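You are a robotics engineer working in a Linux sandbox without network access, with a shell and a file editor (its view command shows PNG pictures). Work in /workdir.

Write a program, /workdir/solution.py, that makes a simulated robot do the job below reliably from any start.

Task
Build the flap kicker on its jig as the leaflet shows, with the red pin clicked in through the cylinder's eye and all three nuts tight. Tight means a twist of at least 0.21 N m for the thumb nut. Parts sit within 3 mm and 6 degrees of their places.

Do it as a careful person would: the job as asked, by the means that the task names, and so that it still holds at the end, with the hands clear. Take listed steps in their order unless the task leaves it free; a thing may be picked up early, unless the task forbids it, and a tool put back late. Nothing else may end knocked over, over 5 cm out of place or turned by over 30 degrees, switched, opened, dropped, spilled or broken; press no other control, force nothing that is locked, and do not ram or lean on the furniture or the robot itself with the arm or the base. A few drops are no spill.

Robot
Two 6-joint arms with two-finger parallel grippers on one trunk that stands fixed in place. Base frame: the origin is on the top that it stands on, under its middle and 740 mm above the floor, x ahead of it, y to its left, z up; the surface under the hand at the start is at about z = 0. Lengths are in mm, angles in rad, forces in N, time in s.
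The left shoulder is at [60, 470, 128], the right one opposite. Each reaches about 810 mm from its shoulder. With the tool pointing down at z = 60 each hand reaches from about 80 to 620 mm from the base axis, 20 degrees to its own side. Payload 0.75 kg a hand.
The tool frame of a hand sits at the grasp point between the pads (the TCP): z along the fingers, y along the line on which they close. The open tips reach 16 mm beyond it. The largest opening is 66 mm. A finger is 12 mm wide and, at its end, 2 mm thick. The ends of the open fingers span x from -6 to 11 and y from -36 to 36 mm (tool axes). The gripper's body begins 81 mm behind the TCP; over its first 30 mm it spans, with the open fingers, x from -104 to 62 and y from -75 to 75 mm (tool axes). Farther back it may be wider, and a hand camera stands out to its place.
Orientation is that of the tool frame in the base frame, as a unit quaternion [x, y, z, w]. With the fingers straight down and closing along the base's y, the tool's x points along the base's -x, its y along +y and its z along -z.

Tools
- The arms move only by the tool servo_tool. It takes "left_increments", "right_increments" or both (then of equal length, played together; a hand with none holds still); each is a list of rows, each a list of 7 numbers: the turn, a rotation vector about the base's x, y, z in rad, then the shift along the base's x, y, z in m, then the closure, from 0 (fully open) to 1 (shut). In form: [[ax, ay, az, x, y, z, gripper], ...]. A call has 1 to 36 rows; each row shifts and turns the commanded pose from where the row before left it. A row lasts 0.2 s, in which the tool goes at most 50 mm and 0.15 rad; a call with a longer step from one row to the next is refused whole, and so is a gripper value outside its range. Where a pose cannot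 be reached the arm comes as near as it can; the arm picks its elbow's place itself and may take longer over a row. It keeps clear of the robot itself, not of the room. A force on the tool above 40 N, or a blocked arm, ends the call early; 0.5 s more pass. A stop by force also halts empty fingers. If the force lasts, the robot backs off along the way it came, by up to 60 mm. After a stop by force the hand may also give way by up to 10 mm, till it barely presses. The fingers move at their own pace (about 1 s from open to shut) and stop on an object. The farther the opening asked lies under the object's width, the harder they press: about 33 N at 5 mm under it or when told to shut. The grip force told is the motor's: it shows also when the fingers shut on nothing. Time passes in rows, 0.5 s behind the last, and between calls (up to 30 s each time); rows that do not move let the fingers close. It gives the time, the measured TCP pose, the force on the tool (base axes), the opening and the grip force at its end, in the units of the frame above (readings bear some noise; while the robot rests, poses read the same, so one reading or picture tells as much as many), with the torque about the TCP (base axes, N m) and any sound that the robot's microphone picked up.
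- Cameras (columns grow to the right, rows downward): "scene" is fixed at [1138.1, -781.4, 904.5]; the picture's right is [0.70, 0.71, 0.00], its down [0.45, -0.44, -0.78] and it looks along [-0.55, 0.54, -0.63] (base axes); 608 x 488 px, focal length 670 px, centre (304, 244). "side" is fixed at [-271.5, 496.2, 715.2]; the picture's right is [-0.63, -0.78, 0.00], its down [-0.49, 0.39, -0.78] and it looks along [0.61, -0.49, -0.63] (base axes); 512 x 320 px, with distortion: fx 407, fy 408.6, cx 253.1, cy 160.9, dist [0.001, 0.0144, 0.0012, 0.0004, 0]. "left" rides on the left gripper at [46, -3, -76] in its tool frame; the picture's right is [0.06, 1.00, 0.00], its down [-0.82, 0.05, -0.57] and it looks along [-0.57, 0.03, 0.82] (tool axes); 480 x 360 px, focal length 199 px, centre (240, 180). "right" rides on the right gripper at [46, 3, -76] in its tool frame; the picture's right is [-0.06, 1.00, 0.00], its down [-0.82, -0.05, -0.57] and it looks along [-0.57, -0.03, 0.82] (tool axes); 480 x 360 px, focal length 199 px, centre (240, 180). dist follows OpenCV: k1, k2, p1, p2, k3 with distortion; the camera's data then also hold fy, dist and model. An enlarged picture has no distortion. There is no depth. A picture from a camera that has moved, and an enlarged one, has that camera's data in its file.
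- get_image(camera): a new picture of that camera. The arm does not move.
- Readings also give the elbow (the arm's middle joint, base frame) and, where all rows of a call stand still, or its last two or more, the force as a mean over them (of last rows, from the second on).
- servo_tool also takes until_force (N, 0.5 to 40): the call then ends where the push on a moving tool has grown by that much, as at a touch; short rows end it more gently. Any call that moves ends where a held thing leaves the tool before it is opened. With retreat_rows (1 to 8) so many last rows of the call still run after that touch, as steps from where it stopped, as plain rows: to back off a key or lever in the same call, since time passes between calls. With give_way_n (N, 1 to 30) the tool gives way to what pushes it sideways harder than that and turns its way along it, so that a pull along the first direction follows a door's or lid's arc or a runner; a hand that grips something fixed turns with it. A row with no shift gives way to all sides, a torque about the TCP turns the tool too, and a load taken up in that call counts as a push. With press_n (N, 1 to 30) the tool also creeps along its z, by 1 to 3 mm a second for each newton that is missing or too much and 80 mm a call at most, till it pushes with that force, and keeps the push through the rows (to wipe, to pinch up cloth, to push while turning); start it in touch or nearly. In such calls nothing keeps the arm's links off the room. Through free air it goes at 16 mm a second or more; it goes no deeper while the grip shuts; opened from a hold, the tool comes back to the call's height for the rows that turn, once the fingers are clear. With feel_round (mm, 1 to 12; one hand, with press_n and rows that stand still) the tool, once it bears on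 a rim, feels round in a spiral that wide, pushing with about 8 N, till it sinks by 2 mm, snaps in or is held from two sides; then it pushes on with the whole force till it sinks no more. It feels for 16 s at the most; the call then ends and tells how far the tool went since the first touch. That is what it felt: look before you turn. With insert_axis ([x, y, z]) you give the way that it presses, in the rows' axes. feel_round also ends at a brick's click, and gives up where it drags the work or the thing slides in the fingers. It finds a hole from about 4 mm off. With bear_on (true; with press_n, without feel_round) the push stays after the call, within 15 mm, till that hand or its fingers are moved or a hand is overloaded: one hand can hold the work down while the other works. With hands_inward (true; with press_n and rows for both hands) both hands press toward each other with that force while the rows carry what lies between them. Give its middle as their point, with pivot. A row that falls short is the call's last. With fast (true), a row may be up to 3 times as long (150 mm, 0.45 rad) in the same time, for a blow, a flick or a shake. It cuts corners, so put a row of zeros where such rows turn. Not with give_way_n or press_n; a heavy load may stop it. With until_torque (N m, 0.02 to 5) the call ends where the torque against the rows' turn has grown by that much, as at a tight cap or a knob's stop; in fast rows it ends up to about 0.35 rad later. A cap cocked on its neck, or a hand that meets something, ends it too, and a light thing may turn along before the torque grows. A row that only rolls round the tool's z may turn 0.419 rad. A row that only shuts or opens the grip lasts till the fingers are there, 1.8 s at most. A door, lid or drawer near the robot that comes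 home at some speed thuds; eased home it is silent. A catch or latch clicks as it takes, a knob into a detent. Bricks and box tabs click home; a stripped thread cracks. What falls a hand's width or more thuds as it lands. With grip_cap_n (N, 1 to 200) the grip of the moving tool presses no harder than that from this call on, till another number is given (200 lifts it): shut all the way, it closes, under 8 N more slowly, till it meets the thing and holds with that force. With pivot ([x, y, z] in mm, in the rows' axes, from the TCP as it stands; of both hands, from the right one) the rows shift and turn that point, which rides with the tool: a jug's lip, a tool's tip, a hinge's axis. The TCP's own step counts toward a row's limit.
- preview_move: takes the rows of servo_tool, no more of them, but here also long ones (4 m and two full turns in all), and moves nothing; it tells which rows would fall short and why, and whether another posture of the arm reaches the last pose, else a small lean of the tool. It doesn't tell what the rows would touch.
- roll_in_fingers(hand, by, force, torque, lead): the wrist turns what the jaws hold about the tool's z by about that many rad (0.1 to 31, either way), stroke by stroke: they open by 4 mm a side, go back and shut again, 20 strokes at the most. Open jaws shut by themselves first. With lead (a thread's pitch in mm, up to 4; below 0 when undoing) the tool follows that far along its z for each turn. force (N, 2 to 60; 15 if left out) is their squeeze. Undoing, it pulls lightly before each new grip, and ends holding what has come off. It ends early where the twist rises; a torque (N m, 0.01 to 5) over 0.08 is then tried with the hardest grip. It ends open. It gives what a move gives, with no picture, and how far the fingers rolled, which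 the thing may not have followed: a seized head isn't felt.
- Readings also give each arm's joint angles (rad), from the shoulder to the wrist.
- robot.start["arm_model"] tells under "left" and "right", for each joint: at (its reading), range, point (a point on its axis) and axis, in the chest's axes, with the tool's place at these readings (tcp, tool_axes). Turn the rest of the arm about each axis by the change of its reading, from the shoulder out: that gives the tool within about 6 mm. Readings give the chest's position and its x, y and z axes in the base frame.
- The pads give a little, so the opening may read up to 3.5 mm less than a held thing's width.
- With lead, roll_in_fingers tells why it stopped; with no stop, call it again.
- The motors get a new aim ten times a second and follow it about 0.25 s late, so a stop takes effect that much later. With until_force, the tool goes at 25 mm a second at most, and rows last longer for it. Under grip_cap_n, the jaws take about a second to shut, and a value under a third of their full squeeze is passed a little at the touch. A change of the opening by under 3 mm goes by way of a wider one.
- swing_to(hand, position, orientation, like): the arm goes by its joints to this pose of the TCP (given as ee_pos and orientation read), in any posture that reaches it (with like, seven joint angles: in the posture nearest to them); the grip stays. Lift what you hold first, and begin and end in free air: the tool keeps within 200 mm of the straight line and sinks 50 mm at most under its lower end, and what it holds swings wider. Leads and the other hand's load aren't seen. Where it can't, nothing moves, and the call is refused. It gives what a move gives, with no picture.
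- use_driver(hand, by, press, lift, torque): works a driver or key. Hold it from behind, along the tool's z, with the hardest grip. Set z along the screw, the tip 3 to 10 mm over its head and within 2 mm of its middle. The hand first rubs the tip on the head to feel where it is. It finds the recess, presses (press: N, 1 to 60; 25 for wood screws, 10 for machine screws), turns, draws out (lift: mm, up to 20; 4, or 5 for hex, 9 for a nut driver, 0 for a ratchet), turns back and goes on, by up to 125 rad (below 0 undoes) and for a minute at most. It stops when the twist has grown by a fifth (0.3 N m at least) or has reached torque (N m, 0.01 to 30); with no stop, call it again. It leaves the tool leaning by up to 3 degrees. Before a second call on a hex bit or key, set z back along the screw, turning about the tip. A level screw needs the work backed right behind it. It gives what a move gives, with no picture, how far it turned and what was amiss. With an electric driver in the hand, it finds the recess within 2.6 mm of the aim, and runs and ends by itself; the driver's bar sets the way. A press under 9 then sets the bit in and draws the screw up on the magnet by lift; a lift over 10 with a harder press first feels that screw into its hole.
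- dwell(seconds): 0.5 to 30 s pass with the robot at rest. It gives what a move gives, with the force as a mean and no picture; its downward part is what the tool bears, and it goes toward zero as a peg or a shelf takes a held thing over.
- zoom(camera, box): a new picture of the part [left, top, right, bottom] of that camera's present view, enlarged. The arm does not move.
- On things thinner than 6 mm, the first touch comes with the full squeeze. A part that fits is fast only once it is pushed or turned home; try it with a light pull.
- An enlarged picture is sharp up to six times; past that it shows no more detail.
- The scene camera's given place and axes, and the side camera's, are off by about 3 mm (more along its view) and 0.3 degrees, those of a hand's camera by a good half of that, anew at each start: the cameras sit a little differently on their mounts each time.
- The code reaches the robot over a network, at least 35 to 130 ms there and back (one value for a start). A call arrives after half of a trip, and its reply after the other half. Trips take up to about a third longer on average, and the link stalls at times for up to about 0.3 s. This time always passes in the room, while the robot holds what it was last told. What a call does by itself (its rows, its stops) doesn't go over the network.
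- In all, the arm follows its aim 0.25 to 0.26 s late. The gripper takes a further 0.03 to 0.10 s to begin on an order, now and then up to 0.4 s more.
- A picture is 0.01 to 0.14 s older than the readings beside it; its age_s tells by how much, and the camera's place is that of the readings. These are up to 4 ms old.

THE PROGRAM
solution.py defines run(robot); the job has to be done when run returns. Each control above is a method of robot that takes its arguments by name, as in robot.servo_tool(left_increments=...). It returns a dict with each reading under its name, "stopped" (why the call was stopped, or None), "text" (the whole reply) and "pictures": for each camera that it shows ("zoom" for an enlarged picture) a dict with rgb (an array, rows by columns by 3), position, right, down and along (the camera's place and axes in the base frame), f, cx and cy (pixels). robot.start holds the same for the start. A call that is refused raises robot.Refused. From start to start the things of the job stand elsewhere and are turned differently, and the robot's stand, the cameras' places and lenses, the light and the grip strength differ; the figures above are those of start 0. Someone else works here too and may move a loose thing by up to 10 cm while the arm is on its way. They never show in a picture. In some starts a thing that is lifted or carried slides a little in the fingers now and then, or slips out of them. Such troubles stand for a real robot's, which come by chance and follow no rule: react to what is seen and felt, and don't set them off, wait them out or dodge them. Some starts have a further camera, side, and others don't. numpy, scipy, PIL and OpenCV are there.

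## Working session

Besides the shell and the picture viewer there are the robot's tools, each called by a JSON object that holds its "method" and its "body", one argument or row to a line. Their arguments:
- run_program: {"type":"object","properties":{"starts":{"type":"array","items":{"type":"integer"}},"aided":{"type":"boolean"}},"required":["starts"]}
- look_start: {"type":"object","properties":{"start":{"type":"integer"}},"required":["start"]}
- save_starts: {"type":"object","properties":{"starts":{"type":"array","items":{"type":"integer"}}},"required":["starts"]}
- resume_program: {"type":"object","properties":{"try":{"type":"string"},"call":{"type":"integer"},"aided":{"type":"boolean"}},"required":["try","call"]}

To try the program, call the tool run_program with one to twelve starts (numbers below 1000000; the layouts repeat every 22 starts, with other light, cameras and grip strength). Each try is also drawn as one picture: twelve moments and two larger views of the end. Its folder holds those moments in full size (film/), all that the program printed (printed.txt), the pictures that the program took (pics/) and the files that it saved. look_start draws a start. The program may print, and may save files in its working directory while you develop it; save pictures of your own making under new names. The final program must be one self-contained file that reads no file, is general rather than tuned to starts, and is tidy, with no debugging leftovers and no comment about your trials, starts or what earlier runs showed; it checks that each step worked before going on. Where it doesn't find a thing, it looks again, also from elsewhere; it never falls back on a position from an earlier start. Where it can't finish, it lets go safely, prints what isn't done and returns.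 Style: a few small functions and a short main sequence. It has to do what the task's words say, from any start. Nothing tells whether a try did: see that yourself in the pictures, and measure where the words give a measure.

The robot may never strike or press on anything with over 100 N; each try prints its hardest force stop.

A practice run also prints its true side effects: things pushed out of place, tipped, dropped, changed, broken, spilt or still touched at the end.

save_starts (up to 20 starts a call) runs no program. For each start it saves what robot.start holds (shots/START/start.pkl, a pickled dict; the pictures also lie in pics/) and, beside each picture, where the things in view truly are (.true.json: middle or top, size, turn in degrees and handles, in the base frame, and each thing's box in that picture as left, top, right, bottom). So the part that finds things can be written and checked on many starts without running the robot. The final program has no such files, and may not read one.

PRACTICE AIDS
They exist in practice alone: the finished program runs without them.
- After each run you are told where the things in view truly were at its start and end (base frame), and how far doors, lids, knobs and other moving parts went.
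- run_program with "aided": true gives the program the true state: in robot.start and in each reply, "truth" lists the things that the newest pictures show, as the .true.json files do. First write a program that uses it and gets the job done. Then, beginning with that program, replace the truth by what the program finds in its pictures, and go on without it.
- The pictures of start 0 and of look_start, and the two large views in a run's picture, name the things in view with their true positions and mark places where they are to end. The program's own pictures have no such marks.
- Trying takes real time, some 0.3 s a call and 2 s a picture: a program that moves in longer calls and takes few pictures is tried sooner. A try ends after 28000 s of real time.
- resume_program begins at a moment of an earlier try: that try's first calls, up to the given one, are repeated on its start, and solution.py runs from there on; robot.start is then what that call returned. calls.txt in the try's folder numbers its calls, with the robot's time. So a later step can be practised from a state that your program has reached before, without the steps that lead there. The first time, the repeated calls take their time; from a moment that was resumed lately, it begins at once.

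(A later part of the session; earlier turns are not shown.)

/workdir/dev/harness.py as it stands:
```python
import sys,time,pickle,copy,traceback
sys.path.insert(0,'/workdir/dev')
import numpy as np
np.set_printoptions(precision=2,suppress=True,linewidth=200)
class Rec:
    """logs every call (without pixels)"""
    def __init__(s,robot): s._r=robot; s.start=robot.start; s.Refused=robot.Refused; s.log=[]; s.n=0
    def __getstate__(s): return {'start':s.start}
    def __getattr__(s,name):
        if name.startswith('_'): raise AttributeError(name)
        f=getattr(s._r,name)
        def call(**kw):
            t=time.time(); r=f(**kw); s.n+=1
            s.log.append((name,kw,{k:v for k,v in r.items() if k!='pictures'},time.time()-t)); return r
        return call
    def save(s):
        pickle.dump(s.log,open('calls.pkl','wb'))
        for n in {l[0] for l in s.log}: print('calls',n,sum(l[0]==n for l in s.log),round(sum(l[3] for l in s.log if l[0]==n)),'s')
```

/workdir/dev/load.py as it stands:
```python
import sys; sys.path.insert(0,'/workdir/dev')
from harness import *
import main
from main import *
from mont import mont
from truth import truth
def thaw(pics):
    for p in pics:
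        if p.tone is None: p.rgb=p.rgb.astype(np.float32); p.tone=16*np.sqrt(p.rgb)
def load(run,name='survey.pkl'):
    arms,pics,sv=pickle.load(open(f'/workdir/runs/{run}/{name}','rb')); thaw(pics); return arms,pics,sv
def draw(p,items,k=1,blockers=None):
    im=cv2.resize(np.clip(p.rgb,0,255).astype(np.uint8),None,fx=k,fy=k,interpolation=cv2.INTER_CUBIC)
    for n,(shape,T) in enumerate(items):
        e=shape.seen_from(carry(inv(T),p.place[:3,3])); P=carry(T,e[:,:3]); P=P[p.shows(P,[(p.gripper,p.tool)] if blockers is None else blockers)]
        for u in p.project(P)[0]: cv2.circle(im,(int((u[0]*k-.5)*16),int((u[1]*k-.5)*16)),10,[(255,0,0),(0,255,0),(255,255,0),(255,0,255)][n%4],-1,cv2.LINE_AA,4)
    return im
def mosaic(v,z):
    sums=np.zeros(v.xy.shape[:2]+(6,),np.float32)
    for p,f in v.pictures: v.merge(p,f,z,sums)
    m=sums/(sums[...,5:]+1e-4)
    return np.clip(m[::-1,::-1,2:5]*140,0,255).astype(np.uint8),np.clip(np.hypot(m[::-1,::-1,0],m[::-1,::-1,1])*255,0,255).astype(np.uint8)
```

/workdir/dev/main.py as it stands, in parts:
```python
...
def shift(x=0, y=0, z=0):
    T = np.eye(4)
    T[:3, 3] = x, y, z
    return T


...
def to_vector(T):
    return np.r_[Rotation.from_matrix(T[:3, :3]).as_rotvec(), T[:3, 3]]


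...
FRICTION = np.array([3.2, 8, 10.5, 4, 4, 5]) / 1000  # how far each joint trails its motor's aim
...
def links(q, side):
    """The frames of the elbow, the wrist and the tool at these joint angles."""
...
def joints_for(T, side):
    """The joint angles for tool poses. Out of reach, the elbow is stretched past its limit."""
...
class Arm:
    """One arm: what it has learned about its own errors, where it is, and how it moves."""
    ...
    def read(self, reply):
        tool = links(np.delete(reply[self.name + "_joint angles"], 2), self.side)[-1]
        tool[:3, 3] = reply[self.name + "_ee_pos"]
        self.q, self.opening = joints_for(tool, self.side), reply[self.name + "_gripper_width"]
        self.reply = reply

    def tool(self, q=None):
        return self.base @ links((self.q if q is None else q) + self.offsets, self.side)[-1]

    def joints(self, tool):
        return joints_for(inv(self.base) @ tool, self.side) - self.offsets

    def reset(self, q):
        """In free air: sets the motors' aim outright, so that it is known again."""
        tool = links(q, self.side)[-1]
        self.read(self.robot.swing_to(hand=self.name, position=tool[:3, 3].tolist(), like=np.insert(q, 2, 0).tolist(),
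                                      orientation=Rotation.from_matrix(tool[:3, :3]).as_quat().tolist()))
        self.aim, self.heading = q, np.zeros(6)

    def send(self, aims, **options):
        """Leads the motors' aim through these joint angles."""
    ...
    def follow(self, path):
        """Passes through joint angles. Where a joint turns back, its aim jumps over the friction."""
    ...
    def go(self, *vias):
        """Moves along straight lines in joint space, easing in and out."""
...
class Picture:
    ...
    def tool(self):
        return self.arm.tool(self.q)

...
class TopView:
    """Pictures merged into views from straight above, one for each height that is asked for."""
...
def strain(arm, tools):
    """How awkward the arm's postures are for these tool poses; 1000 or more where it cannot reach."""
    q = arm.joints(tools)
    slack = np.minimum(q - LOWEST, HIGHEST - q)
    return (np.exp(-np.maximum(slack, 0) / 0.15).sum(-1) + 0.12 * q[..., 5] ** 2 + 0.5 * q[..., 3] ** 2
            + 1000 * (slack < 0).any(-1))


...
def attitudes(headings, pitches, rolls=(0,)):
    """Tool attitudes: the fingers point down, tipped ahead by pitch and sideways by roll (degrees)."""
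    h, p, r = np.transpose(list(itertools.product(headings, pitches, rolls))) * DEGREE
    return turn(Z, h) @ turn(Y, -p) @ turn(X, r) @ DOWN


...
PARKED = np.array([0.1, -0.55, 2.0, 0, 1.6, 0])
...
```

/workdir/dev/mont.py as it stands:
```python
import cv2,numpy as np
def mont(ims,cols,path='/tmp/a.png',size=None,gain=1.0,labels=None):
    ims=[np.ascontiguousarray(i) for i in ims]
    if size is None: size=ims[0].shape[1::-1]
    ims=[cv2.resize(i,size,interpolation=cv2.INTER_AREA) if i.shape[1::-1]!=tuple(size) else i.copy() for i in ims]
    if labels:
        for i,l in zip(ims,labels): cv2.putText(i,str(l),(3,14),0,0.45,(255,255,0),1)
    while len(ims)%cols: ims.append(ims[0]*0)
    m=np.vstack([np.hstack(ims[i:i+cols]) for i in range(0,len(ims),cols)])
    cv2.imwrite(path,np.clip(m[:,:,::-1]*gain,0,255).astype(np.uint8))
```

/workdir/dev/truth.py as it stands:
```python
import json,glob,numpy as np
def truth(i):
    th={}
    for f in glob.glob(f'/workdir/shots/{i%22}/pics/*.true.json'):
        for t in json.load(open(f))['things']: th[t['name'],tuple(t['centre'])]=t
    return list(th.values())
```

View /workdir/runs/012_start5/film.png

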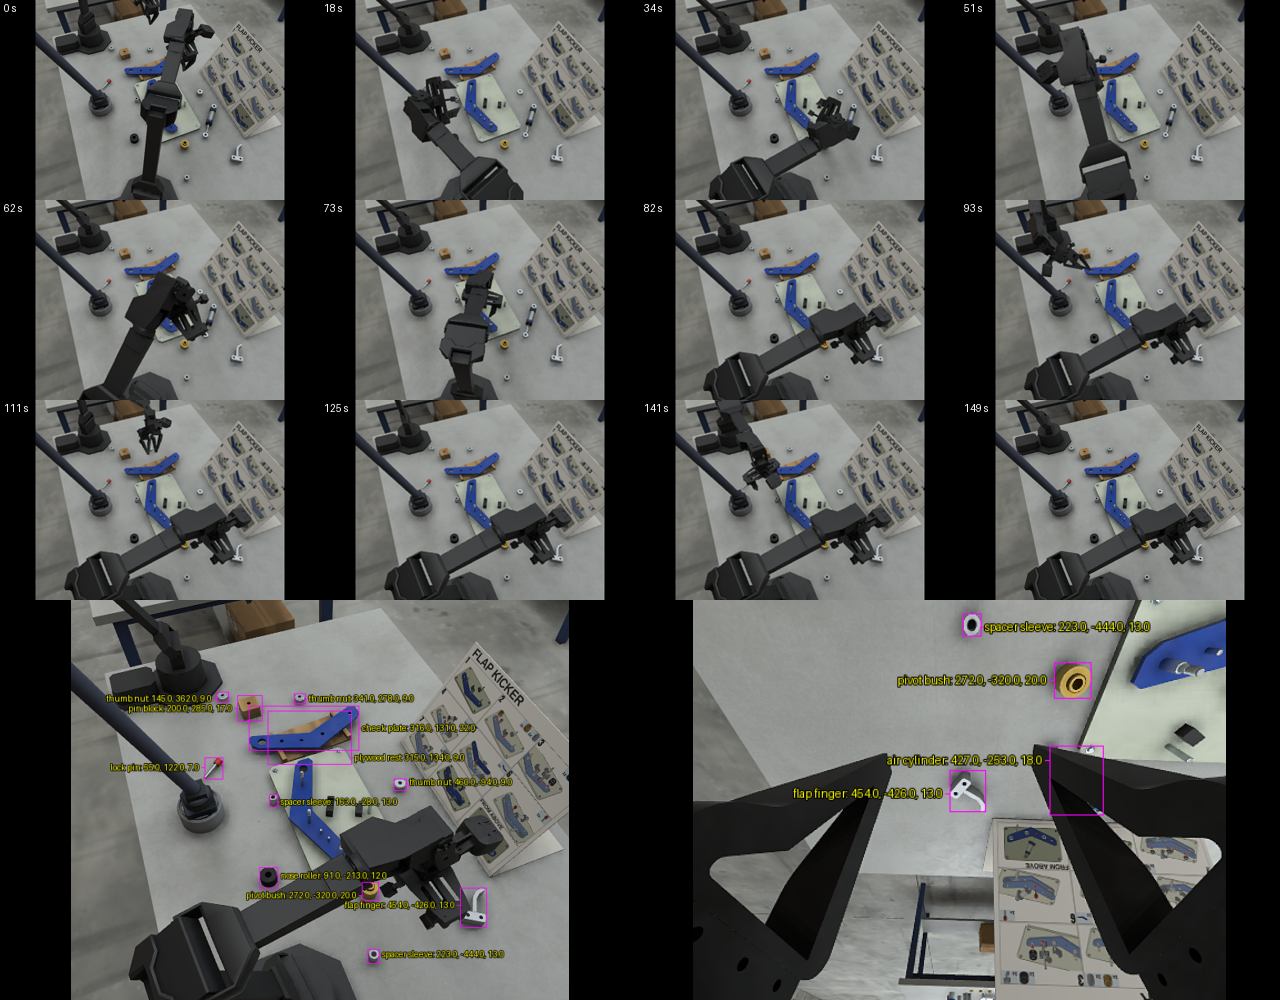

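```bash
cd /workdir
cat > solution.py <<'E'
import sys; sys.path.insert(0,'/workdir/dev')
from harness import *
import main
from main import *
def run(robot):
    robot=Rec(robot); t0=time.time()
    main.FRICTION[:]=np.array([4.5,12,9,2.5,2.5,6])/1000
    out=[]
    try:
        a=Arm(robot,'right'); a.reset(a.q); rng=np.random.default_rng(0)
        def err(T):
            e=a.tool(); return np.r_[e[:3,3]-T[:3,3],to_vector(e@inv(T))[:3]*57.3]
        def line(A,B,n): return list(np.linspace(A,B,n+1)[1:])
        for rep in range(3):
          for mode in 'ABCD':
            tools=attitudes(range(0,360,15),[[0,20,10][rep]]); tools[:,:3,3]=np.array([(40,-100,170),(50,30,170),(-100,-200,170)][rep])+rng.normal(0,25,3)*(1,1,0)
            T=tools[strain(a,tools).argmin()]; a.go(a.joints(shift(z=40)@T),a.joints(T)); E=[err(T)]
            for k in range(4):
                w=a.joints(T)
                if mode=='A': a.follow([np.where(abs(w-a.q)>.0012,w,a.q)])
                if mode=='B': a.follow(line(a.q,np.where(abs(w-a.q)>.0012,w,a.q),5))
                if mode=='C':
                    up=a.joints(shift(z=8)@T); a.follow(line(a.q,up,2)+line(up,w,5))
                if mode=='D':
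                    up=a.joints(shift(z=5)@T); a.follow(line(a.q,up,1)+line(up,w,3))
                E.append(err(T))
            now=a.tool()
            for d,n in((8,4),(25,6)):
                G=shift(z=-d)@now; a.follow(line(a.q,a.joints(G),n)); E.append(err(G))
            out.append((mode,np.array(E)))
    except Exception: traceback.print_exc(file=sys.stdout)
    pickle.dump(out,open('play.pkl','wb')); robot.save()
E
```

```text
(no output)
```

{"method": "run_program", "body": {
  "starts": [0,1,3,4]
}}

```text
start 0: the program ran to its end; ended at 76 s after 44 calls; force stops 1, the hardest at 40 N; side effects: none; picture: runs/013_start0/film.png
truly, at the start (base frame, mm): spacer sleeve middle [448.0, -145.0, 13.0], turned 173.0 degrees; spacer sleeve middle [135.0, -118.0, 13.0], turned -51.0 degrees; pivot bush middle [495.0, -140.0, 20.0], turned 172.0 degrees; flap finger middle [128.0, -6.0, 13.0], turned -96.0 degrees; nose roller middle [146.0, -204.0, 12.0], turned 41.0 degrees; air cylinder middle [514.0, -401.0, 18.0], turned 169.0 degrees; cheek plate middle [291.0, 195.0, 22.0], turned 4.0 degrees; lock pin middle [502.0, 240.0, 7.0], turned -80.0 degrees; thumb nut middle [511.0, 24.0, 9.0], turned 174.0 degrees; thumb nut middle [398.0, 325.0, 9.0], turned -69.0 degrees; thumb nut middle [315.0, 300.0, 9.0], turned -60.0 degrees; plywood rest middle [290.0, 198.0, 9.0], turned -86.0 degrees; pin block middle [250.0, 335.0, 17.0], turned -90.0 degrees; leaflet middle [681.0, -7.0, 133.0], turned -89.0 degrees
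truly, at the end (base frame, mm): spacer sleeve middle [448.0, -145.0, 13.0], turned 173.0 degrees; spacer sleeve middle [135.0, -118.0, 13.0], turned -51.0 degrees; pivot bush middle [495.0, -140.0, 20.0], turned 172.0 degrees; flap finger middle [128.0, -6.0, 13.0], turned -96.0 degrees; nose roller middle [146.0, -204.0, 12.0], turned 41.0 degrees; air cylinder middle [514.0, -401.0, 18.0], turned 169.0 degrees; cheek plate middle [291.0, 195.0, 22.0], turned 4.0 degrees; lock pin middle [502.0, 240.0, 7.0], turned -80.0 degrees; thumb nut middle [511.0, 24.0, 9.0], turned 174.0 degrees; thumb nut middle [398.0, 325.0, 9.0], turned -69.0 degrees; thumb nut middle [315.0, 300.0, 9.0], turned -60.0 degrees; plywood rest middle [290.0, 198.0, 9.0], turned -86.0 degrees; pin block middle [250.0, 335.0, 17.0], turned -90.0 degrees; leaflet middle [681.0, -7.0, 133.0], turned -89.0 degrees
Traceback (most recent call last):
  File "solution.py", line 17, in run
    T=tools[strain(a,tools).argmin()]; a.go(a.joints(shift(z=40)@T),a.joints(T)); E=[err(T)]
                                       ~~~~^^^^^^^^^^^^^^^^^^^^^^^^^^^^^^^^^^^^^
  File "/workdir/dev/main.py", line 400, in go
    self.follow(np.stack([np.interp(np.cumsum(pace) / pace.sum() * done[-1], done, q) for q in dense.T], 1))
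    ~~~~~~~~~~~^^^^^^^^^^^^^^^^^^^^^^^^^^^^^^^^^^^^^^^^^^^^^^^^^^^^^^^^^^^^^^^^^^^^^^^^^^^^^^^^^^^^^^^^^^^^^
  File "/workdir/dev/main.py", line 388, in follow
    self.send(aims + [aim])
    ~~~~~~~~~^^^^^^^^^^^^^^
  File "/workdir/dev/main.py", line 378, in send
    raise Trouble(f"the {self.name} arm was stopped: {reply['stopped']}")
main.Trouble: the right arm was stopped: stopped in row 6 (right hand): the force on the tool passed its limit at 40 N (the readings are from after the stop) (hand on the other arm); the commanded pose is now the measured one
calls swing_to 1 1 s
calls servo_tool 43 70 s

start 1: the program ran to its end; ended at 49 s after 30 calls; force stops 1, the hardest at 40 N; side effects: none; picture: runs/013_start1/film.png
truly, at the start (base frame, mm): spacer sleeve middle [237.0, -518.0, 13.0], turned -155.0 degrees; spacer sleeve middle [277.0, -392.0, 13.0], turned -18.0 degrees; pivot bush middle [102.0, -145.0, 20.0], turned -73.0 degrees; flap finger middle [416.0, -137.0, 13.0], turned -3.0 degrees; nose roller middle [162.0, -242.0, 12.0], turned -23.0 degrees; air cylinder middle [379.0, -374.0, 18.0], turned 67.0 degrees; cheek plate middle [307.0, 147.0, 22.0], turned -13.0 degrees; lock pin middle [419.0, 314.0, 7.0], turned 158.0 degrees; thumb nut middle [527.0, 226.0, 9.0], turned -133.0 degrees; thumb nut middle [123.0, -14.0, 9.0], turned 49.0 degrees; thumb nut middle [9.0, 292.0, 9.0], turned 20.0 degrees; plywood rest middle [307.0, 150.0, 9.0], turned -103.0 degrees; pin block middle [200.0, 285.0, 17.0], turned -90.0 degrees; leaflet middle [604.0, -31.0, 133.0], turned -88.0 degrees
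truly, at the end (base frame, mm): spacer sleeve middle [237.0, -518.0, 13.0], turned -155.0 degrees; spacer sleeve middle [277.0, -392.0, 13.0], turned -18.0 degrees; pivot bush middle [102.0, -145.0, 20.0], turned -73.0 degrees; flap finger middle [416.0, -137.0, 13.0], turned -3.0 degrees; nose roller middle [162.0, -242.0, 12.0], turned -23.0 degrees; air cylinder middle [379.0, -374.0, 18.0], turned 67.0 degrees; cheek plate middle [307.0, 147.0, 22.0], turned -13.0 degrees; lock pin middle [419.0, 314.0, 7.0], turned 158.0 degrees; thumb nut middle [527.0, 226.0, 9.0], turned -133.0 degrees; thumb nut middle [123.0, -14.0, 9.0], turned 49.0 degrees; thumb nut middle [9.0, 292.0, 9.0], turned 20.0 degrees; plywood rest middle [307.0, 150.0, 9.0], turned -103.0 degrees; leaflet middle [604.0, -31.0, 133.0], turned -88.0 degrees; pin block middle [200.0, 285.0, 17.0], turned -90.0 degrees
Traceback (most recent call last):
  File "solution.py", line 17, in run
    T=tools[strain(a,tools).argmin()]; a.go(a.joints(shift(z=40)@T),a.joints(T)); E=[err(T)]
                                       ~~~~^^^^^^^^^^^^^^^^^^^^^^^^^^^^^^^^^^^^^
  File "/workdir/dev/main.py", line 400, in go
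    self.follow(np.stack([np.interp(np.cumsum(pace) / pace.sum() * done[-1], done, q) for q in dense.T], 1))
    ~~~~~~~~~~~^^^^^^^^^^^^^^^^^^^^^^^^^^^^^^^^^^^^^^^^^^^^^^^^^^^^^^^^^^^^^^^^^^^^^^^^^^^^^^^^^^^^^^^^^^^^^
  File "/workdir/dev/main.py", line 388, in follow
    self.send(aims + [aim])
    ~~~~~~~~~^^^^^^^^^^^^^^
  File "/workdir/dev/main.py", line 378, in send
    raise Trouble(f"the {self.name} arm was stopped: {reply['stopped']}")
main.Trouble: the right arm was stopped: stopped in row 5 (left hand): the force on the tool passed its limit at 40 N (the readings are from after the stop) (hand on the other arm); the commanded pose is now the measured one
calls swing_to 1 1 s
calls servo_tool 29 47 s

start 3: the program ran to its end; ended at 149 s after 85 calls; force stops 0; side effects: none; picture: runs/013_start3/film.png
truly, at the start (base frame, mm): spacer sleeve middle [146.0, 21.0, 13.0], turned -172.0 degrees; spacer sleeve middle [58.0, -276.0, 13.0], turned 93.0 degrees; pivot bush middle [181.0, -73.0, 20.0], turned 18.0 degrees; flap finger middle [142.0, 105.0, 13.0], turned -104.0 degrees; nose roller middle [181.0, -288.0, 12.0], turned -143.0 degrees; air cylinder middle [373.0, -212.0, 18.0], turned -90.0 degrees; cheek plate middle [386.0, 273.0, 22.0], turned 0.0 degrees; lock pin middle [319.0, 444.0, 7.0], turned 152.0 degrees; thumb nut middle [107.0, 189.0, 9.0], turned -151.0 degrees; thumb nut middle [206.0, 178.0, 9.0], turned -29.0 degrees; thumb nut middle [483.0, 142.0, 9.0], turned 161.0 degrees; plywood rest middle [386.0, 276.0, 9.0], turned -90.0 degrees; leaflet middle [651.0, -22.0, 133.0], turned -83.0 degrees; pin block middle [250.0, 435.0, 17.0], turned -90.0 degrees
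truly, at the end (base frame, mm): spacer sleeve middle [146.0, 21.0, 13.0], turned -172.0 degrees; spacer sleeve middle [58.0, -276.0, 13.0], turned 93.0 degrees; pivot bush middle [181.0, -73.0, 20.0], turned 18.0 degrees; flap finger middle [142.0, 105.0, 13.0], turned -104.0 degrees; nose roller middle [181.0, -288.0, 12.0], turned -143.0 degrees; air cylinder middle [373.0, -212.0, 18.0], turned -90.0 degrees; cheek plate middle [386.0, 273.0, 22.0], turned 0.0 degrees; lock pin middle [319.0, 444.0, 7.0], turned 152.0 degrees; thumb nut middle [107.0, 189.0, 9.0], turned -151.0 degrees; thumb nut middle [206.0, 178.0, 9.0], turned -29.0 degrees; thumb nut middle [483.0, 142.0, 9.0], turned 161.0 degrees; plywood rest middle [386.0, 276.0, 9.0], turned -90.0 degrees; pin block middle [250.0, 435.0, 17.0], turned -90.0 degrees; leaflet middle [651.0, -22.0, 133.0], turned -83.0 degrees
calls swing_to 1 1 s
calls servo_tool 84 140 s

start 4: the program ran to its end; ended at 151 s after 85 calls; force stops 0; side effects: none; picture: runs/013_start4/film.png
truly, at the start (base frame, mm): spacer sleeve middle [430.0, -441.0, 13.0], turned -133.0 degrees; spacer sleeve middle [396.0, -258.0, 13.0], turned -129.0 degrees; pivot bush middle [140.0, -4.0, 20.0], turned 66.0 degrees; flap finger middle [264.0, -270.0, 13.0], turned -93.0 degrees; nose roller middle [176.0, -213.0, 12.0], turned -48.0 degrees; air cylinder middle [445.0, -216.0, 18.0], turned -91.0 degrees; cheek plate middle [341.0, 225.0, 22.0], turned -5.0 degrees; lock pin middle [543.0, 267.0, 7.0], turned 15.0 degrees; thumb nut middle [431.0, 457.0, 9.0], turned 51.0 degrees; thumb nut middle [447.0, 38.0, 9.0], turned -45.0 degrees; thumb nut middle [148.0, 204.0, 9.0], turned 85.0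 degrees; plywood rest middle [341.0, 228.0, 9.0], turned -95.0 degrees; pin block middle [250.0, 335.0, 17.0], turned -90.0 degrees; leaflet middle [608.0, -151.0, 133.0], turned -84.0 degrees
truly, at the end (base frame, mm): spacer sleeve middle [430.0, -441.0, 13.0], turned -133.0 degrees; spacer sleeve middle [396.0, -258.0, 13.0], turned -129.0 degrees; pivot bush middle [140.0, -4.0, 20.0], turned 66.0 degrees; flap finger middle [264.0, -270.0, 13.0], turned -93.0 degrees; nose roller middle [176.0, -213.0, 12.0], turned -48.0 degrees; air cylinder middle [445.0, -216.0, 18.0], turned -91.0 degrees; cheek plate middle [341.0, 225.0, 22.0], turned -5.0 degrees; lock pin middle [543.0, 267.0, 7.0], turned 15.0 degrees; thumb nut middle [431.0, 457.0, 9.0], turned 51.0 degrees; thumb nut middle [447.0, 38.0, 9.0], turned -45.0 degrees; thumb nut middle [148.0, 204.0, 9.0], turned 85.0 degrees; plywood rest middle [341.0, 228.0, 9.0], turned -95.0 degrees; pin block middle [250.0, 335.0, 17.0], turned -90.0 degrees; leaflet middle [608.0, -151.0, 133.0], turned -84.0 degrees
calls swing_to 1 1 s
calls servo_tool 84 138 s
```

```bash
cd /workdir; cat > dev/t_play.py <<'E'
exec(open('/workdir/dev/load.py').read())
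import glob
R={}
for f in sorted(glob.glob(f'runs/{sys.argv[1]}_*/play.pkl')):
    for m,E in pickle.load(open(f,'rb')): R.setdefault(m,[]).append(E)
for m,E in R.items():
    E=np.array(E); print(m,len(E),'xy',np.sqrt((E[...,:2]**2).sum(-1).mean(0)),'max',norm(E[...,:2],axis=-1).max(0),'z',np.sqrt((E[...,2]**2).mean(0)),'rot',np.sqrt((E[...,3:]**2).sum(-1).mean(0)))
E
OMP_NUM_THREADS=1 python3 dev/t_play.py 013
```

```text
A 9 xy [1.73 1.6  1.32 1.11 1.62 1.64 0.91] max [2.58 2.46 2.19 1.76 3.54 2.47 1.63] z [6.04 1.39 0.98 1.81 2.31 1.67 0.58] rot [0.97 0.4  0.45 0.48 0.49 0.4  0.3 ]
B 9 xy [3.11 2.21 1.9  1.27 1.47 4.01 3.95] max [ 8.12  5.82  4.27  2.39  2.93 11.57 11.36] z [1.96 1.28 2.1  1.9  2.18 2.11 1.4 ] rot [0.48 0.65 0.65 0.62 0.48 0.8  0.72]
C 8 xy [1.51 1.55 1.68 1.86 1.37 0.99 1.91] max [3.52 3.45 3.66 3.53 3.43 2.01 4.75] z [3.13 3.29 1.77 2.01 2.05 3.64 2.38] rot [0.52 0.47 0.42 0.59 0.58 0.37 0.33]
D 8 xy [3.75 3.07 2.81 2.73 2.26 0.74 1.12] max [9.64 7.42 6.7  6.5  5.59 1.2  2.52] z [5.83 3.79 1.74 1.12 0.69 1.51 2.73] rot [1.18 0.62 0.75 0.62 0.59 0.21 0.64]
```

```bash
cd /workdir; cat >> dev/load.py <<'E'
def replay(run,hand):
    """list of (k, aims(n+1,6), q_before, q_after, reply)"""
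    side=1 if hand=='left' else -1
    L=pickle.load(open(f'/workdir/runs/{run}/calls.pkl','rb')); cmd=None; out=[]; q=None
    for k,(n,kw,r,t) in enumerate(L):
        q0=q
        if hand+'_joint angles' in r:
            T=links(np.delete(r[hand+'_joint angles'],2),side)[-1]; T[:3,3]=r[hand+'_ee_pos']; q=joints_for(T,side)
        if n=='swing_to' and kw['hand']==hand:
            cmd=shift(*kw['position']); cmd[:3,:3]=Rotation.from_quat(kw['orientation']).as_matrix()
        if n=='servo_tool' and hand+'_increments' in kw and cmd is not None:
            A=[joints_for(cmd,side)]
            for row in kw[hand+'_increments']:
                cmd[:3,:3]=Rotation.from_rotvec(row[:3]).as_matrix()@cmd[:3,:3]; cmd[:3,3]+=np.array(row[3:6])*1000; A.append(joints_for(cmd,side))
            out.append((k,np.array(A),q0,q,r))
    return out
E
cat > dev/t_play3.py <<'E'
exec(open('/workdir/dev/load.py').read())
R=replay('013_start3','right')
np.set_printoptions(precision=0,formatter={'float':lambda x:'%4.0f'%x})
for k,A,q0,q,r in R[:28]:
    print(k,len(A)-1,'daim',np.clip(1000*(A[-1]-A[0]),-999,999),'dq',np.clip(1000*(q-q0),-999,999),'lag',1000*(A[-1]-q))
E
OMP_NUM_THREADS=1 python3 dev/t_play3.py; python3 -c "import matplotlib; print(matplotlib.__version__)"; python3 -c "import mujoco" 2>&1 | tail -1
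```

```text
1 15 daim [  57 -281  695   -2 -429 -991] dq [  54 -274  677   -2 -418 -984] lag [   4  -10    4   -0   -6   -7]
2 2 daim [   0  -44    8    0   -9   -1] dq [  -1  -24   15    2  -13   -1] lag [   4  -29   -3   -2   -2   -8]
3 2 daim [   0   29  -25   -5    9    0] dq [   1    5   -9   -7    2    1] lag [   3   -5  -19    1    4   -9]
4 2 daim [ -11   -0   20   10    2   -2] dq [  -3    7    4   10    4   -7] lag [  -4  -12   -3    1    2   -3]
5 2 daim [  11  -31  -20  -10   -8   18] dq [   3  -10  -14  -10    0   14] lag [   3  -33   -9    1   -6    0]
6 5 daim [  -0   27   41   -0  -25    0] dq [   1    4   32    0  -27   -1] lag [   3  -10   -1    1   -4    1]
7 7 daim [  -1    8   35   -0  -52    2] dq [   0    7   34    2  -50    0] lag [   2   -9    0   -2   -6    3]
8 7 daim [ -23  -37  -11    8   61  -31] dq [ -16  -40   -6    6   52  -24] lag [  -5   -6   -5    0    3   -4]
9 6 daim [  11    3  -23   -8   14   17] dq [   3    9  -17   -6   20    9] lag [   3  -12  -11   -2   -4    3]
10 6 daim [ -10  -30   30    8  -16  -16] dq [  -2  -10   15    6  -12   -8] lag [  -5  -31    3    0   -8   -5]
11 6 daim [  -0   28  -22   -8   -0   16] dq [  -1    7   -8   -6   -4    9] lag [  -5  -11  -11   -2   -4    2]
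12 6 daim [  11  -27   22    8   10  -18] dq [   3   -8   13    3    7   -6] lag [   3  -29   -2    3   -1  -10]
13 5 daim [   0   28   22    0  -30   -0] dq [   2   10   17    5  -25   -3] lag [   2  -11    2   -2   -6   -6]
14 7 daim [ -11    4   48  -10  -53   15] dq [  -6    4   53   -5  -58    0] lag [  -4  -10   -3   -7   -1    8]
15 8 daim [  -7  139 -337    0  168  -19] dq [  -5  154 -337   -9  167   -4] lag [  -6  -26   -3    2   -1   -6]
16 8 daim [  -3   33   -0   14    0   -3] dq [  -4   16    6   16   -7   -4] lag [  -5   -8   -9    0    6   -5]
17 8 daim [  11  -31   -6  -12    7   13] dq [   6   -9  -12  -14   12    4] lag [   0  -30   -3    2    1    5]
18 8 daim [ -13   26    6   12   -5  -14] dq [  -8    3   11   14   -8   -8] lag [  -5   -7   -8    0    4   -2]
19 8 daim [  13  -25   -5  -12    3   17] dq [   7   -7   -5  -12    4   16] lag [   0  -25   -8    0    4   -1]
20 5 daim [  -0   25   25   -0  -26    0] dq [   1    6   23   -2  -23   -1] lag [  -1   -6   -6    2    1    0]
21 7 daim [  -1    0   50    7  -56    2] dq [   0    3   48    7  -53    0] lag [  -2   -9   -4    2   -2    2]
22 9 daim [  73 -240  279   -0  -37   68] dq [  72 -245  281    2  -38   69] lag [  -0   -5   -7    0   -2    1]
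23 5 daim [   2    4   -3   -7    1  -13] dq [   0    4   -2   -7   -3   -9] lag [   1   -4   -7    0    2   -3]
24 5 daim [   1    1   -0   10    4   20] dq [   1    1    1   12    4   18] lag [   2   -4   -8   -2    2   -0]
25 5 daim [   0   -0   -1  -12    0  -22] dq [   1    1   -5  -14    2  -14] lag [   1   -6   -5    0    0   -8]
26 5 daim [ -10   -2    3   12   -2   16] dq [  -3    0    6   10   -4    8] lag [  -6   -8   -7    2    2   -0]
27 5 daim [   0    4   21    0  -25   -0] dq [  -0    1   23    0  -27    2] lag [  -6   -5   -8    2    3   -2]
28 7 daim [   0   15   40    0  -52  -14] dq [  -1   14   39    4  -52  -11] lag [  -5   -4   -7   -2    3   -5]Traceback (most recent call last):
  File "<string>", line 1, in <module>
    import matplotlib; print(matplotlib.__version__)
    ^^^^^^^^^^^^^^^^^
ModuleNotFoundError: No module named 'matplotlib'
```

```bash
cd /workdir; cat > solution.py <<'E'
import sys; sys.path.insert(0,'/workdir/dev')
from harness import *
import main
from main import *
def run(robot):
    robot=Rec(robot); t0=time.time()
    try:
        b=Arm(robot,'left'); b.reset(PARKED)
        a=Arm(robot,'right'); a.reset(a.q)
        tools=attitudes(range(0,360,15),[10]); tools[:,:3,3]=(40,-60,150)
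        T=tools[strain(a,tools).argmin()]; a.go(a.joints(shift(z=40)@T),a.joints(T))
        for d,n in (((0,0,0,2,2,3),8),((3,4,0,0,0,0),9),((0,0,4,0,0,0),9)):
            d=np.array(d)/1000
            for s in [1]*n+[-1]*(n+3)+[1]*n: a.send([a.aim+s*d])
        for k in range(3): a.read(robot.dwell(seconds=2))
    except Exception: traceback.print_exc(file=sys.stdout)
    robot.save()
E
```

```text
(no output)
```

{"method": "run_program", "body": {
  "starts": [3,4]
}}

```text
start 3: the program ran to its end; ended at 80 s after 93 calls; force stops 0; side effects: none; picture: runs/014_start3/film.png
truly, at the start (base frame, mm): spacer sleeve middle [146.0, 21.0, 13.0], turned -172.0 degrees; spacer sleeve middle [58.0, -276.0, 13.0], turned 93.0 degrees; pivot bush middle [181.0, -73.0, 20.0], turned 18.0 degrees; flap finger middle [142.0, 105.0, 13.0], turned -104.0 degrees; nose roller middle [181.0, -288.0, 12.0], turned -143.0 degrees; air cylinder middle [373.0, -212.0, 18.0], turned -90.0 degrees; cheek plate middle [386.0, 273.0, 22.0], turned 0.0 degrees; lock pin middle [319.0, 444.0, 7.0], turned 152.0 degrees; thumb nut middle [107.0, 189.0, 9.0], turned -151.0 degrees; thumb nut middle [206.0, 178.0, 9.0], turned -29.0 degrees; thumb nut middle [483.0, 142.0, 9.0], turned 161.0 degrees; plywood rest middle [386.0, 276.0, 9.0], turned -90.0 degrees; leaflet middle [651.0, -22.0, 133.0], turned -83.0 degrees; pin block middle [250.0, 435.0, 17.0], turned -90.0 degrees
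truly, at the end (base frame, mm): spacer sleeve middle [146.0, 21.0, 13.0], turned -172.0 degrees; spacer sleeve middle [58.0, -276.0, 13.0], turned 93.0 degrees; pivot bush middle [181.0, -73.0, 20.0], turned 18.0 degrees; flap finger middle [142.0, 105.0, 13.0], turned -104.0 degrees; nose roller middle [181.0, -288.0, 12.0], turned -143.0 degrees; air cylinder middle [373.0, -212.0, 18.0], turned -90.0 degrees; cheek plate middle [386.0, 273.0, 22.0], turned 0.0 degrees; lock pin middle [319.0, 444.0, 7.0], turned 152.0 degrees; thumb nut middle [107.0, 189.0, 9.0], turned -151.0 degrees; thumb nut middle [206.0, 178.0, 9.0], turned -29.0 degrees; thumb nut middle [483.0, 142.0, 9.0], turned 161.0 degrees; pin block middle [250.0, 435.0, 17.0], turned -90.0 degrees; plywood rest middle [386.0, 276.0, 9.0], turned -90.0 degrees; leaflet middle [651.0, -22.0, 133.0], turned -83.0 degrees
calls servo_tool 88 66 s
calls dwell 3 6 s
calls swing_to 2 2 s

start 4: the program ran to its end; ended at 82 s after 93 calls; force stops 0; side effects: none; picture: runs/014_start4/film.png
truly, at the start (base frame, mm): spacer sleeve middle [430.0, -441.0, 13.0], turned -133.0 degrees; spacer sleeve middle [396.0, -258.0, 13.0], turned -129.0 degrees; pivot bush middle [140.0, -4.0, 20.0], turned 66.0 degrees; flap finger middle [264.0, -270.0, 13.0], turned -93.0 degrees; nose roller middle [176.0, -213.0, 12.0], turned -48.0 degrees; air cylinder middle [445.0, -216.0, 18.0], turned -91.0 degrees; cheek plate middle [341.0, 225.0, 22.0], turned -5.0 degrees; lock pin middle [543.0, 267.0, 7.0], turned 15.0 degrees; thumb nut middle [431.0, 457.0, 9.0], turned 51.0 degrees; thumb nut middle [447.0, 38.0, 9.0], turned -45.0 degrees; thumb nut middle [148.0, 204.0, 9.0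], turned 85.0 degrees; plywood rest middle [341.0, 228.0, 9.0], turned -95.0 degrees; pin block middle [250.0, 335.0, 17.0], turned -90.0 degrees; leaflet middle [608.0, -151.0, 133.0], turned -84.0 degrees
truly, at the end (base frame, mm): spacer sleeve middle [430.0, -441.0, 13.0], turned -133.0 degrees; spacer sleeve middle [396.0, -258.0, 13.0], turned -129.0 degrees; pivot bush middle [140.0, -4.0, 20.0], turned 66.0 degrees; flap finger middle [264.0, -270.0, 13.0], turned -93.0 degrees; nose roller middle [176.0, -213.0, 12.0], turned -48.0 degrees; air cylinder middle [445.0, -216.0, 18.0], turned -91.0 degrees; cheek plate middle [341.0, 225.0, 22.0], turned -5.0 degrees; lock pin middle [543.0, 267.0, 7.0], turned 15.0 degrees; thumb nut middle [431.0, 457.0, 9.0], turned 51.0 degrees; thumb nut middle [447.0, 38.0, 9.0], turned -45.0 degrees; thumb nut middle [148.0, 204.0, 9.0], turned 85.0 degrees; pin block middle [250.0, 335.0, 17.0], turned -90.0 degrees; plywood rest middle [341.0, 228.0, 9.0], turned -95.0 degrees; leaflet middle [608.0, -151.0, 133.0], turned -84.0 degrees
calls dwell 3 5 s
calls servo_tool 88 70 s
calls swing_to 2 2 s
```

```bash
cd /workdir; cat > dev/t_play3.py <<'E'
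exec(open('/workdir/dev/load.py').read())
for run in ('014_start3','014_start4'):
    R=replay(run,'right')
    A=np.array([r[1][-1] for r in R]); Q=np.array([r[3] for r in R])
    for a,b in ((0,28),(27,58),(57,88)):
        for j in range(6):
            if np.ptp(A[a:b,j])>.005: print('aim',j,' '.join('%3.0f'%v for v in 1000*(A[a:b,j]-A[a,j])))
            print('  q',j,' '.join('%3.0f'%v for v in 1000*(Q[a:b,j]-Q[a,j])),' lag0 %.0f'%(1000*(A[a,j]-Q[a,j])))
        print()
E
OMP_NUM_THREADS=1 python3 dev/t_play3.py
```

```text
  q 0   0   1   1   1   1   1   1   1   1   1   2   2   2   1   2   2   2   2   2   2   2   2   2   2   2   2   2   2  lag0 4
  q 1   0   0   1   1   1   1   1   3   3   3   2   3   4   3   3   3   2   6   5   5   5   5   5   4   4   5   5   4  lag0 -7
  q 2   0   2   1   2   8   6   7   5   4   6   6   6   4   7   7   7   8   4   6   5   5   5   6   7   7   8   7   8  lag0 -4
aim 3   0   2   4   6   8  10  12  14  16  14  12  10   8   6   4   2  -0  -2  -4  -6  -4  -2  -0   2   4   6   8  10
  q 3   0  -2   2   4   4  10  10  12  12  12  12  10   9   9   2   2   2  -2  -2  -9  -9  -7  -7   5   5   5   5   7  lag0 -0
aim 4   0   2   4   6   8  10  12  14  16  14  12  10   8   6   4   2  -0  -2  -4  -6  -4  -2  -0   2   4   6   8  10
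  q 4   0  -0   2   1   0  10  10  19  20  19   7   8  11   8   6  -1  -2   5   0   1  -2  -2  -3   1   1   1   2  13  lag0 1
aim 5   0   3   6   9  12  15  18  21  24  21  18  15  12   9   6   3   0  -3  -6  -9  -6  -3   0   3   6   9  12  15
  q 5   0  -1  -1   4   6  11  11  16  16  16  17  17  17  14  15   5   3   1  -0   0  -2  -4  -4  -4  -1  -1  -1   5  lag0 -1

aim 0   0   3   6   9  12  15  18  21  24  27  24  21  18  15  12   9   6   3  -0  -3  -6  -9  -6  -3  -0   3   6   9  12  15  18
  q 0   0   1   1   6  10  14  16  17  21  22  23  22  23  22  15  14  12  12   8   3  -1  -1  -2  -2  -2  -1   1   7   9  11  16  lag0 2
aim 1   0   4   8  12  16  20  24  28  32  36  32  28  24  20  16  12   8   4   0  -4  -8 -12  -8  -4  -0   4   8  12  16  20  24
  q 1   0   1   7   6  13  14  17  24  26  33  33  33  33  33  33  32  29  26  19  19  14   9   8   8   8   8   8   8  13  13  19  lag0 -11
  q 2   0  -2  -5  -2  -1  -1  -1   0   2  -2  -1   0   0  -2  -1  -1  -3  -3  -2  -4  -1  -3  -2  -3  -4  -3  -3  -3  -2  -2  -2  lag0 -12
  q 3   0  -0   3   3   2   2   2   2   2   5   5   7   5   3   5   7   3  -0  -0  -0  -0  -0   3   3   3   5   5  -0   3   5   3  lag0 2
  q 4   0  -2   2  -3  -4  -4 -11  -3  -8  -3  -1  -5   0  -1  -1   2   0  -0  -3   5   5   1  -4  -2  -1   0   0  -3  -1  -4  -3  lag0 -2
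  q 5   0   4   4   8   8   7   8   8   8   9   9   8   9   8   8   9   7  12  11  10  11  11  10  10   8   9   9   8  10  11  10  lag0 9

  q 0   0   0   1   1   0   1   1   1   1   2   2   2   2   2   2   2   2   1   3   3   2   2   2   2   2   2   2   2   2   2   3  lag0 3
  q 1   0  -1   4   3   3   3   3   5   3   4   3   5   5   6   7   7   7   7   8   7   8   6   7   7   7   7   7   7   9   7   8  lag0 -5
aim 2   0   4   8  12  16  20  24  28  32  36  32  28  24  20  16  12   8   4   0  -4  -8 -12  -8  -4   0   4   8  12  16  20  24
  q 2   0   2   4   4  14  14  20  23  28  35  36  31  27  21  17  15  10   8   3  -1  -3  -5  -8  -5  -4  -1   3   6   5  16  17  lag0 -10
  q 3   0  -0  -0  -0  -0  -1  -1   2  -0  -0  -0  -0  -0  -0  -0  -0  -0  -1  -3   2  -0  -0  -0  -0  -1  -1   4   4   2   2  -0  lag0 -1
  q 4   0  -4   6   5  -4   0  -3  -2  -2  -6  -3   5   7   6   7   7   8   2   6   8   5   3   5  -5   3  -3  -1  -2   5  -3   4  lag0 1
  q 5   0   0  -1  -1  -2  -1  -2  -2  -2  -1  -1  -1  -1   1   1   1   1   0   2   2   1   1   1   1   1   1   1   1   1   1   2  lag0 -1

  q 0   0   0   0   1   1   1   1   1   2   2   2   2   2   2   2   3   3   3   3   3   3   3   3   3   3   3   4   4  lag0 6
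  q 1   0   1   3   1   1   3   2   1   1   1   3   3   3   3   4   4   3   4   4   4   4   4   3   3   5   5   5   3  lag0 -7
  q 2   0  -0   3   5   7   5   8   9   9  10   6   6   6   6   5   6   7   6   6   6   5   5   6   6   5   5   5   7  lag0 -3
aim 3   0   2   4   6   8  10  12  14  16  14  12  10   8   6   4   2  -0  -2  -4  -6  -4  -2  -0   2   4   6   8  10
  q 3   0   5   5   7  10  12  14  14  14  14  14  14  15  15   7   3   3   3  -4  -4  -4  -4  -4  -4   7   7   7   9  lag0 2
aim 4   0   2   4   6   8  10  12  14  16  14  12  10   8   6   4   2  -0  -2  -4  -6  -4  -2   0   2   4   6   8  10
  q 4   0  -0  -0   2   3   8  16  13  13  12  17  17   9   9   8  14  10   7   5   3   4   1   2   1   7   7   7  15  lag0 2
aim 5   0   3   6   9  12  15  18  21  24  21  18  15  12   9   6   3  -0  -3  -6  -9  -6  -3   0   3   6   9  12  15
  q 5   0   0   0   1   1   1   7   9  11  11  12  12  10  10  10   3   3  -5  -7  -7  -7  -7  -7  -7  -5  -4   3   8  lag0 -5

aim 0   0   3   6   9  12  15  18  21  24  27  24  21  18  15  12   9   6   3   0  -3  -6  -9  -6  -3   0   3   6   9  12  15  18
  q 0   0   0   2   4   9  13  15  18  24  24  24  24  24  22  19  15  13   9   8   5   1  -1  -2  -3  -3  -2   1   7  11  12  17  lag0 3
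aim 1   0   4   8  12  16  20  24  28  32  36  32  28  24  20  16  12   8   4  -0  -4  -8 -12  -8  -4  -0   4   8  12  16  20  24
  q 1   0   0   1   6   7  14  20  20  25  32  32  32  32  33  32  30  28  21  19  15   8   6   5   5   6   5   6  10  14  13  18  lag0 -10
  q 2   0  -0   0   3   2   3   2   3   4   5   4   4   4   1   2   1   1   2   2   1   1   2   2   4   2   3   1   1   0   3   3  lag0 -10
  q 3   0  -0   1   8   1   0   3   3   1   5   6   6   3   3   3   5   5   5   5   5   5   5   5   5   5   5   5   3   3   3   1  lag0 4
  q 4   0   0  -6  -4  -6  -5  -3  -7  -8  -6  -2  -0  -1  -1  -2  -3  -1  -4  -2  -1  -4  -3  -5  -3  -3  -7  -6   0  -0  -9  -9  lag0 -3
  q 5   0   2  -1   2   2   1   3   2   1   1   1   1  -1  -1  -0  -1  -1  -2  -1   0  -1   1  -0  -1  -1   0   1   0   2   5   4  lag0 3

  q 0   0   3   2   3   2   3   3   3   2   3   3   3   3   3   3   3   2   2   3   3   3   2   2   3   2   2   3   3   2   2   2  lag0 4
  q 1   0  -1   0  -0   6   6   7   7   6   6   6   6   7   7   8   7   6   7   7   6   8   9   8   8   8   9   9   8   9   9   9  lag0 -4
aim 2   0   4   8  12  16  20  24  28  32  36  32  28  24  20  16  12   8   4   0  -4  -8 -12  -8  -4   0   4   8  12  16  20  24
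  q 2   0   7   8   9  10  17  19  20  25  27  27  28  27  23  22  23  19  12   9   1  -4  -8  -7  -6  -5   1   1   7  10  11  19  lag0 -13
  q 3   0  -1   2  -0  -0  -0   4   2   2   5   5   5   5   5   2   2   4   4   5   5   2   2   2  -0   2   2   5   5   4   4   4  lag0 2
  q 4   0  -6  -3  -2   9  -1   0   4   2   0   4   5   2  10   8   6   1   7   5   6   8  10   5   7   2  -1   8   2   9   8   3  lag0 6
  q 5   0   2   2   2   1   2   2   2   2   2   2   2   2   2   2   2   1   1   2   2   2   1   1   2   1   1   2   2   1   1   1  lag0 -1
```

```bash
cd /workdir
cat > dev/t_mos.py <<'E'
exec(open('/workdir/dev/load.py').read())
ims=[]
for run in ('012_start5','012_start12'):
    arms,pics,sv=load(run)
    v=TopView(sv,(-300,-620),(520,720),1.5)
    c,e=mosaic(v,3); ims.append(c)
cv2.imwrite('/tmp/m.png',np.vstack(ims)[...,::-1])
E
OMP_NUM_THREADS=1 python3 dev/t_mos.py
```

```text
(no output)
```

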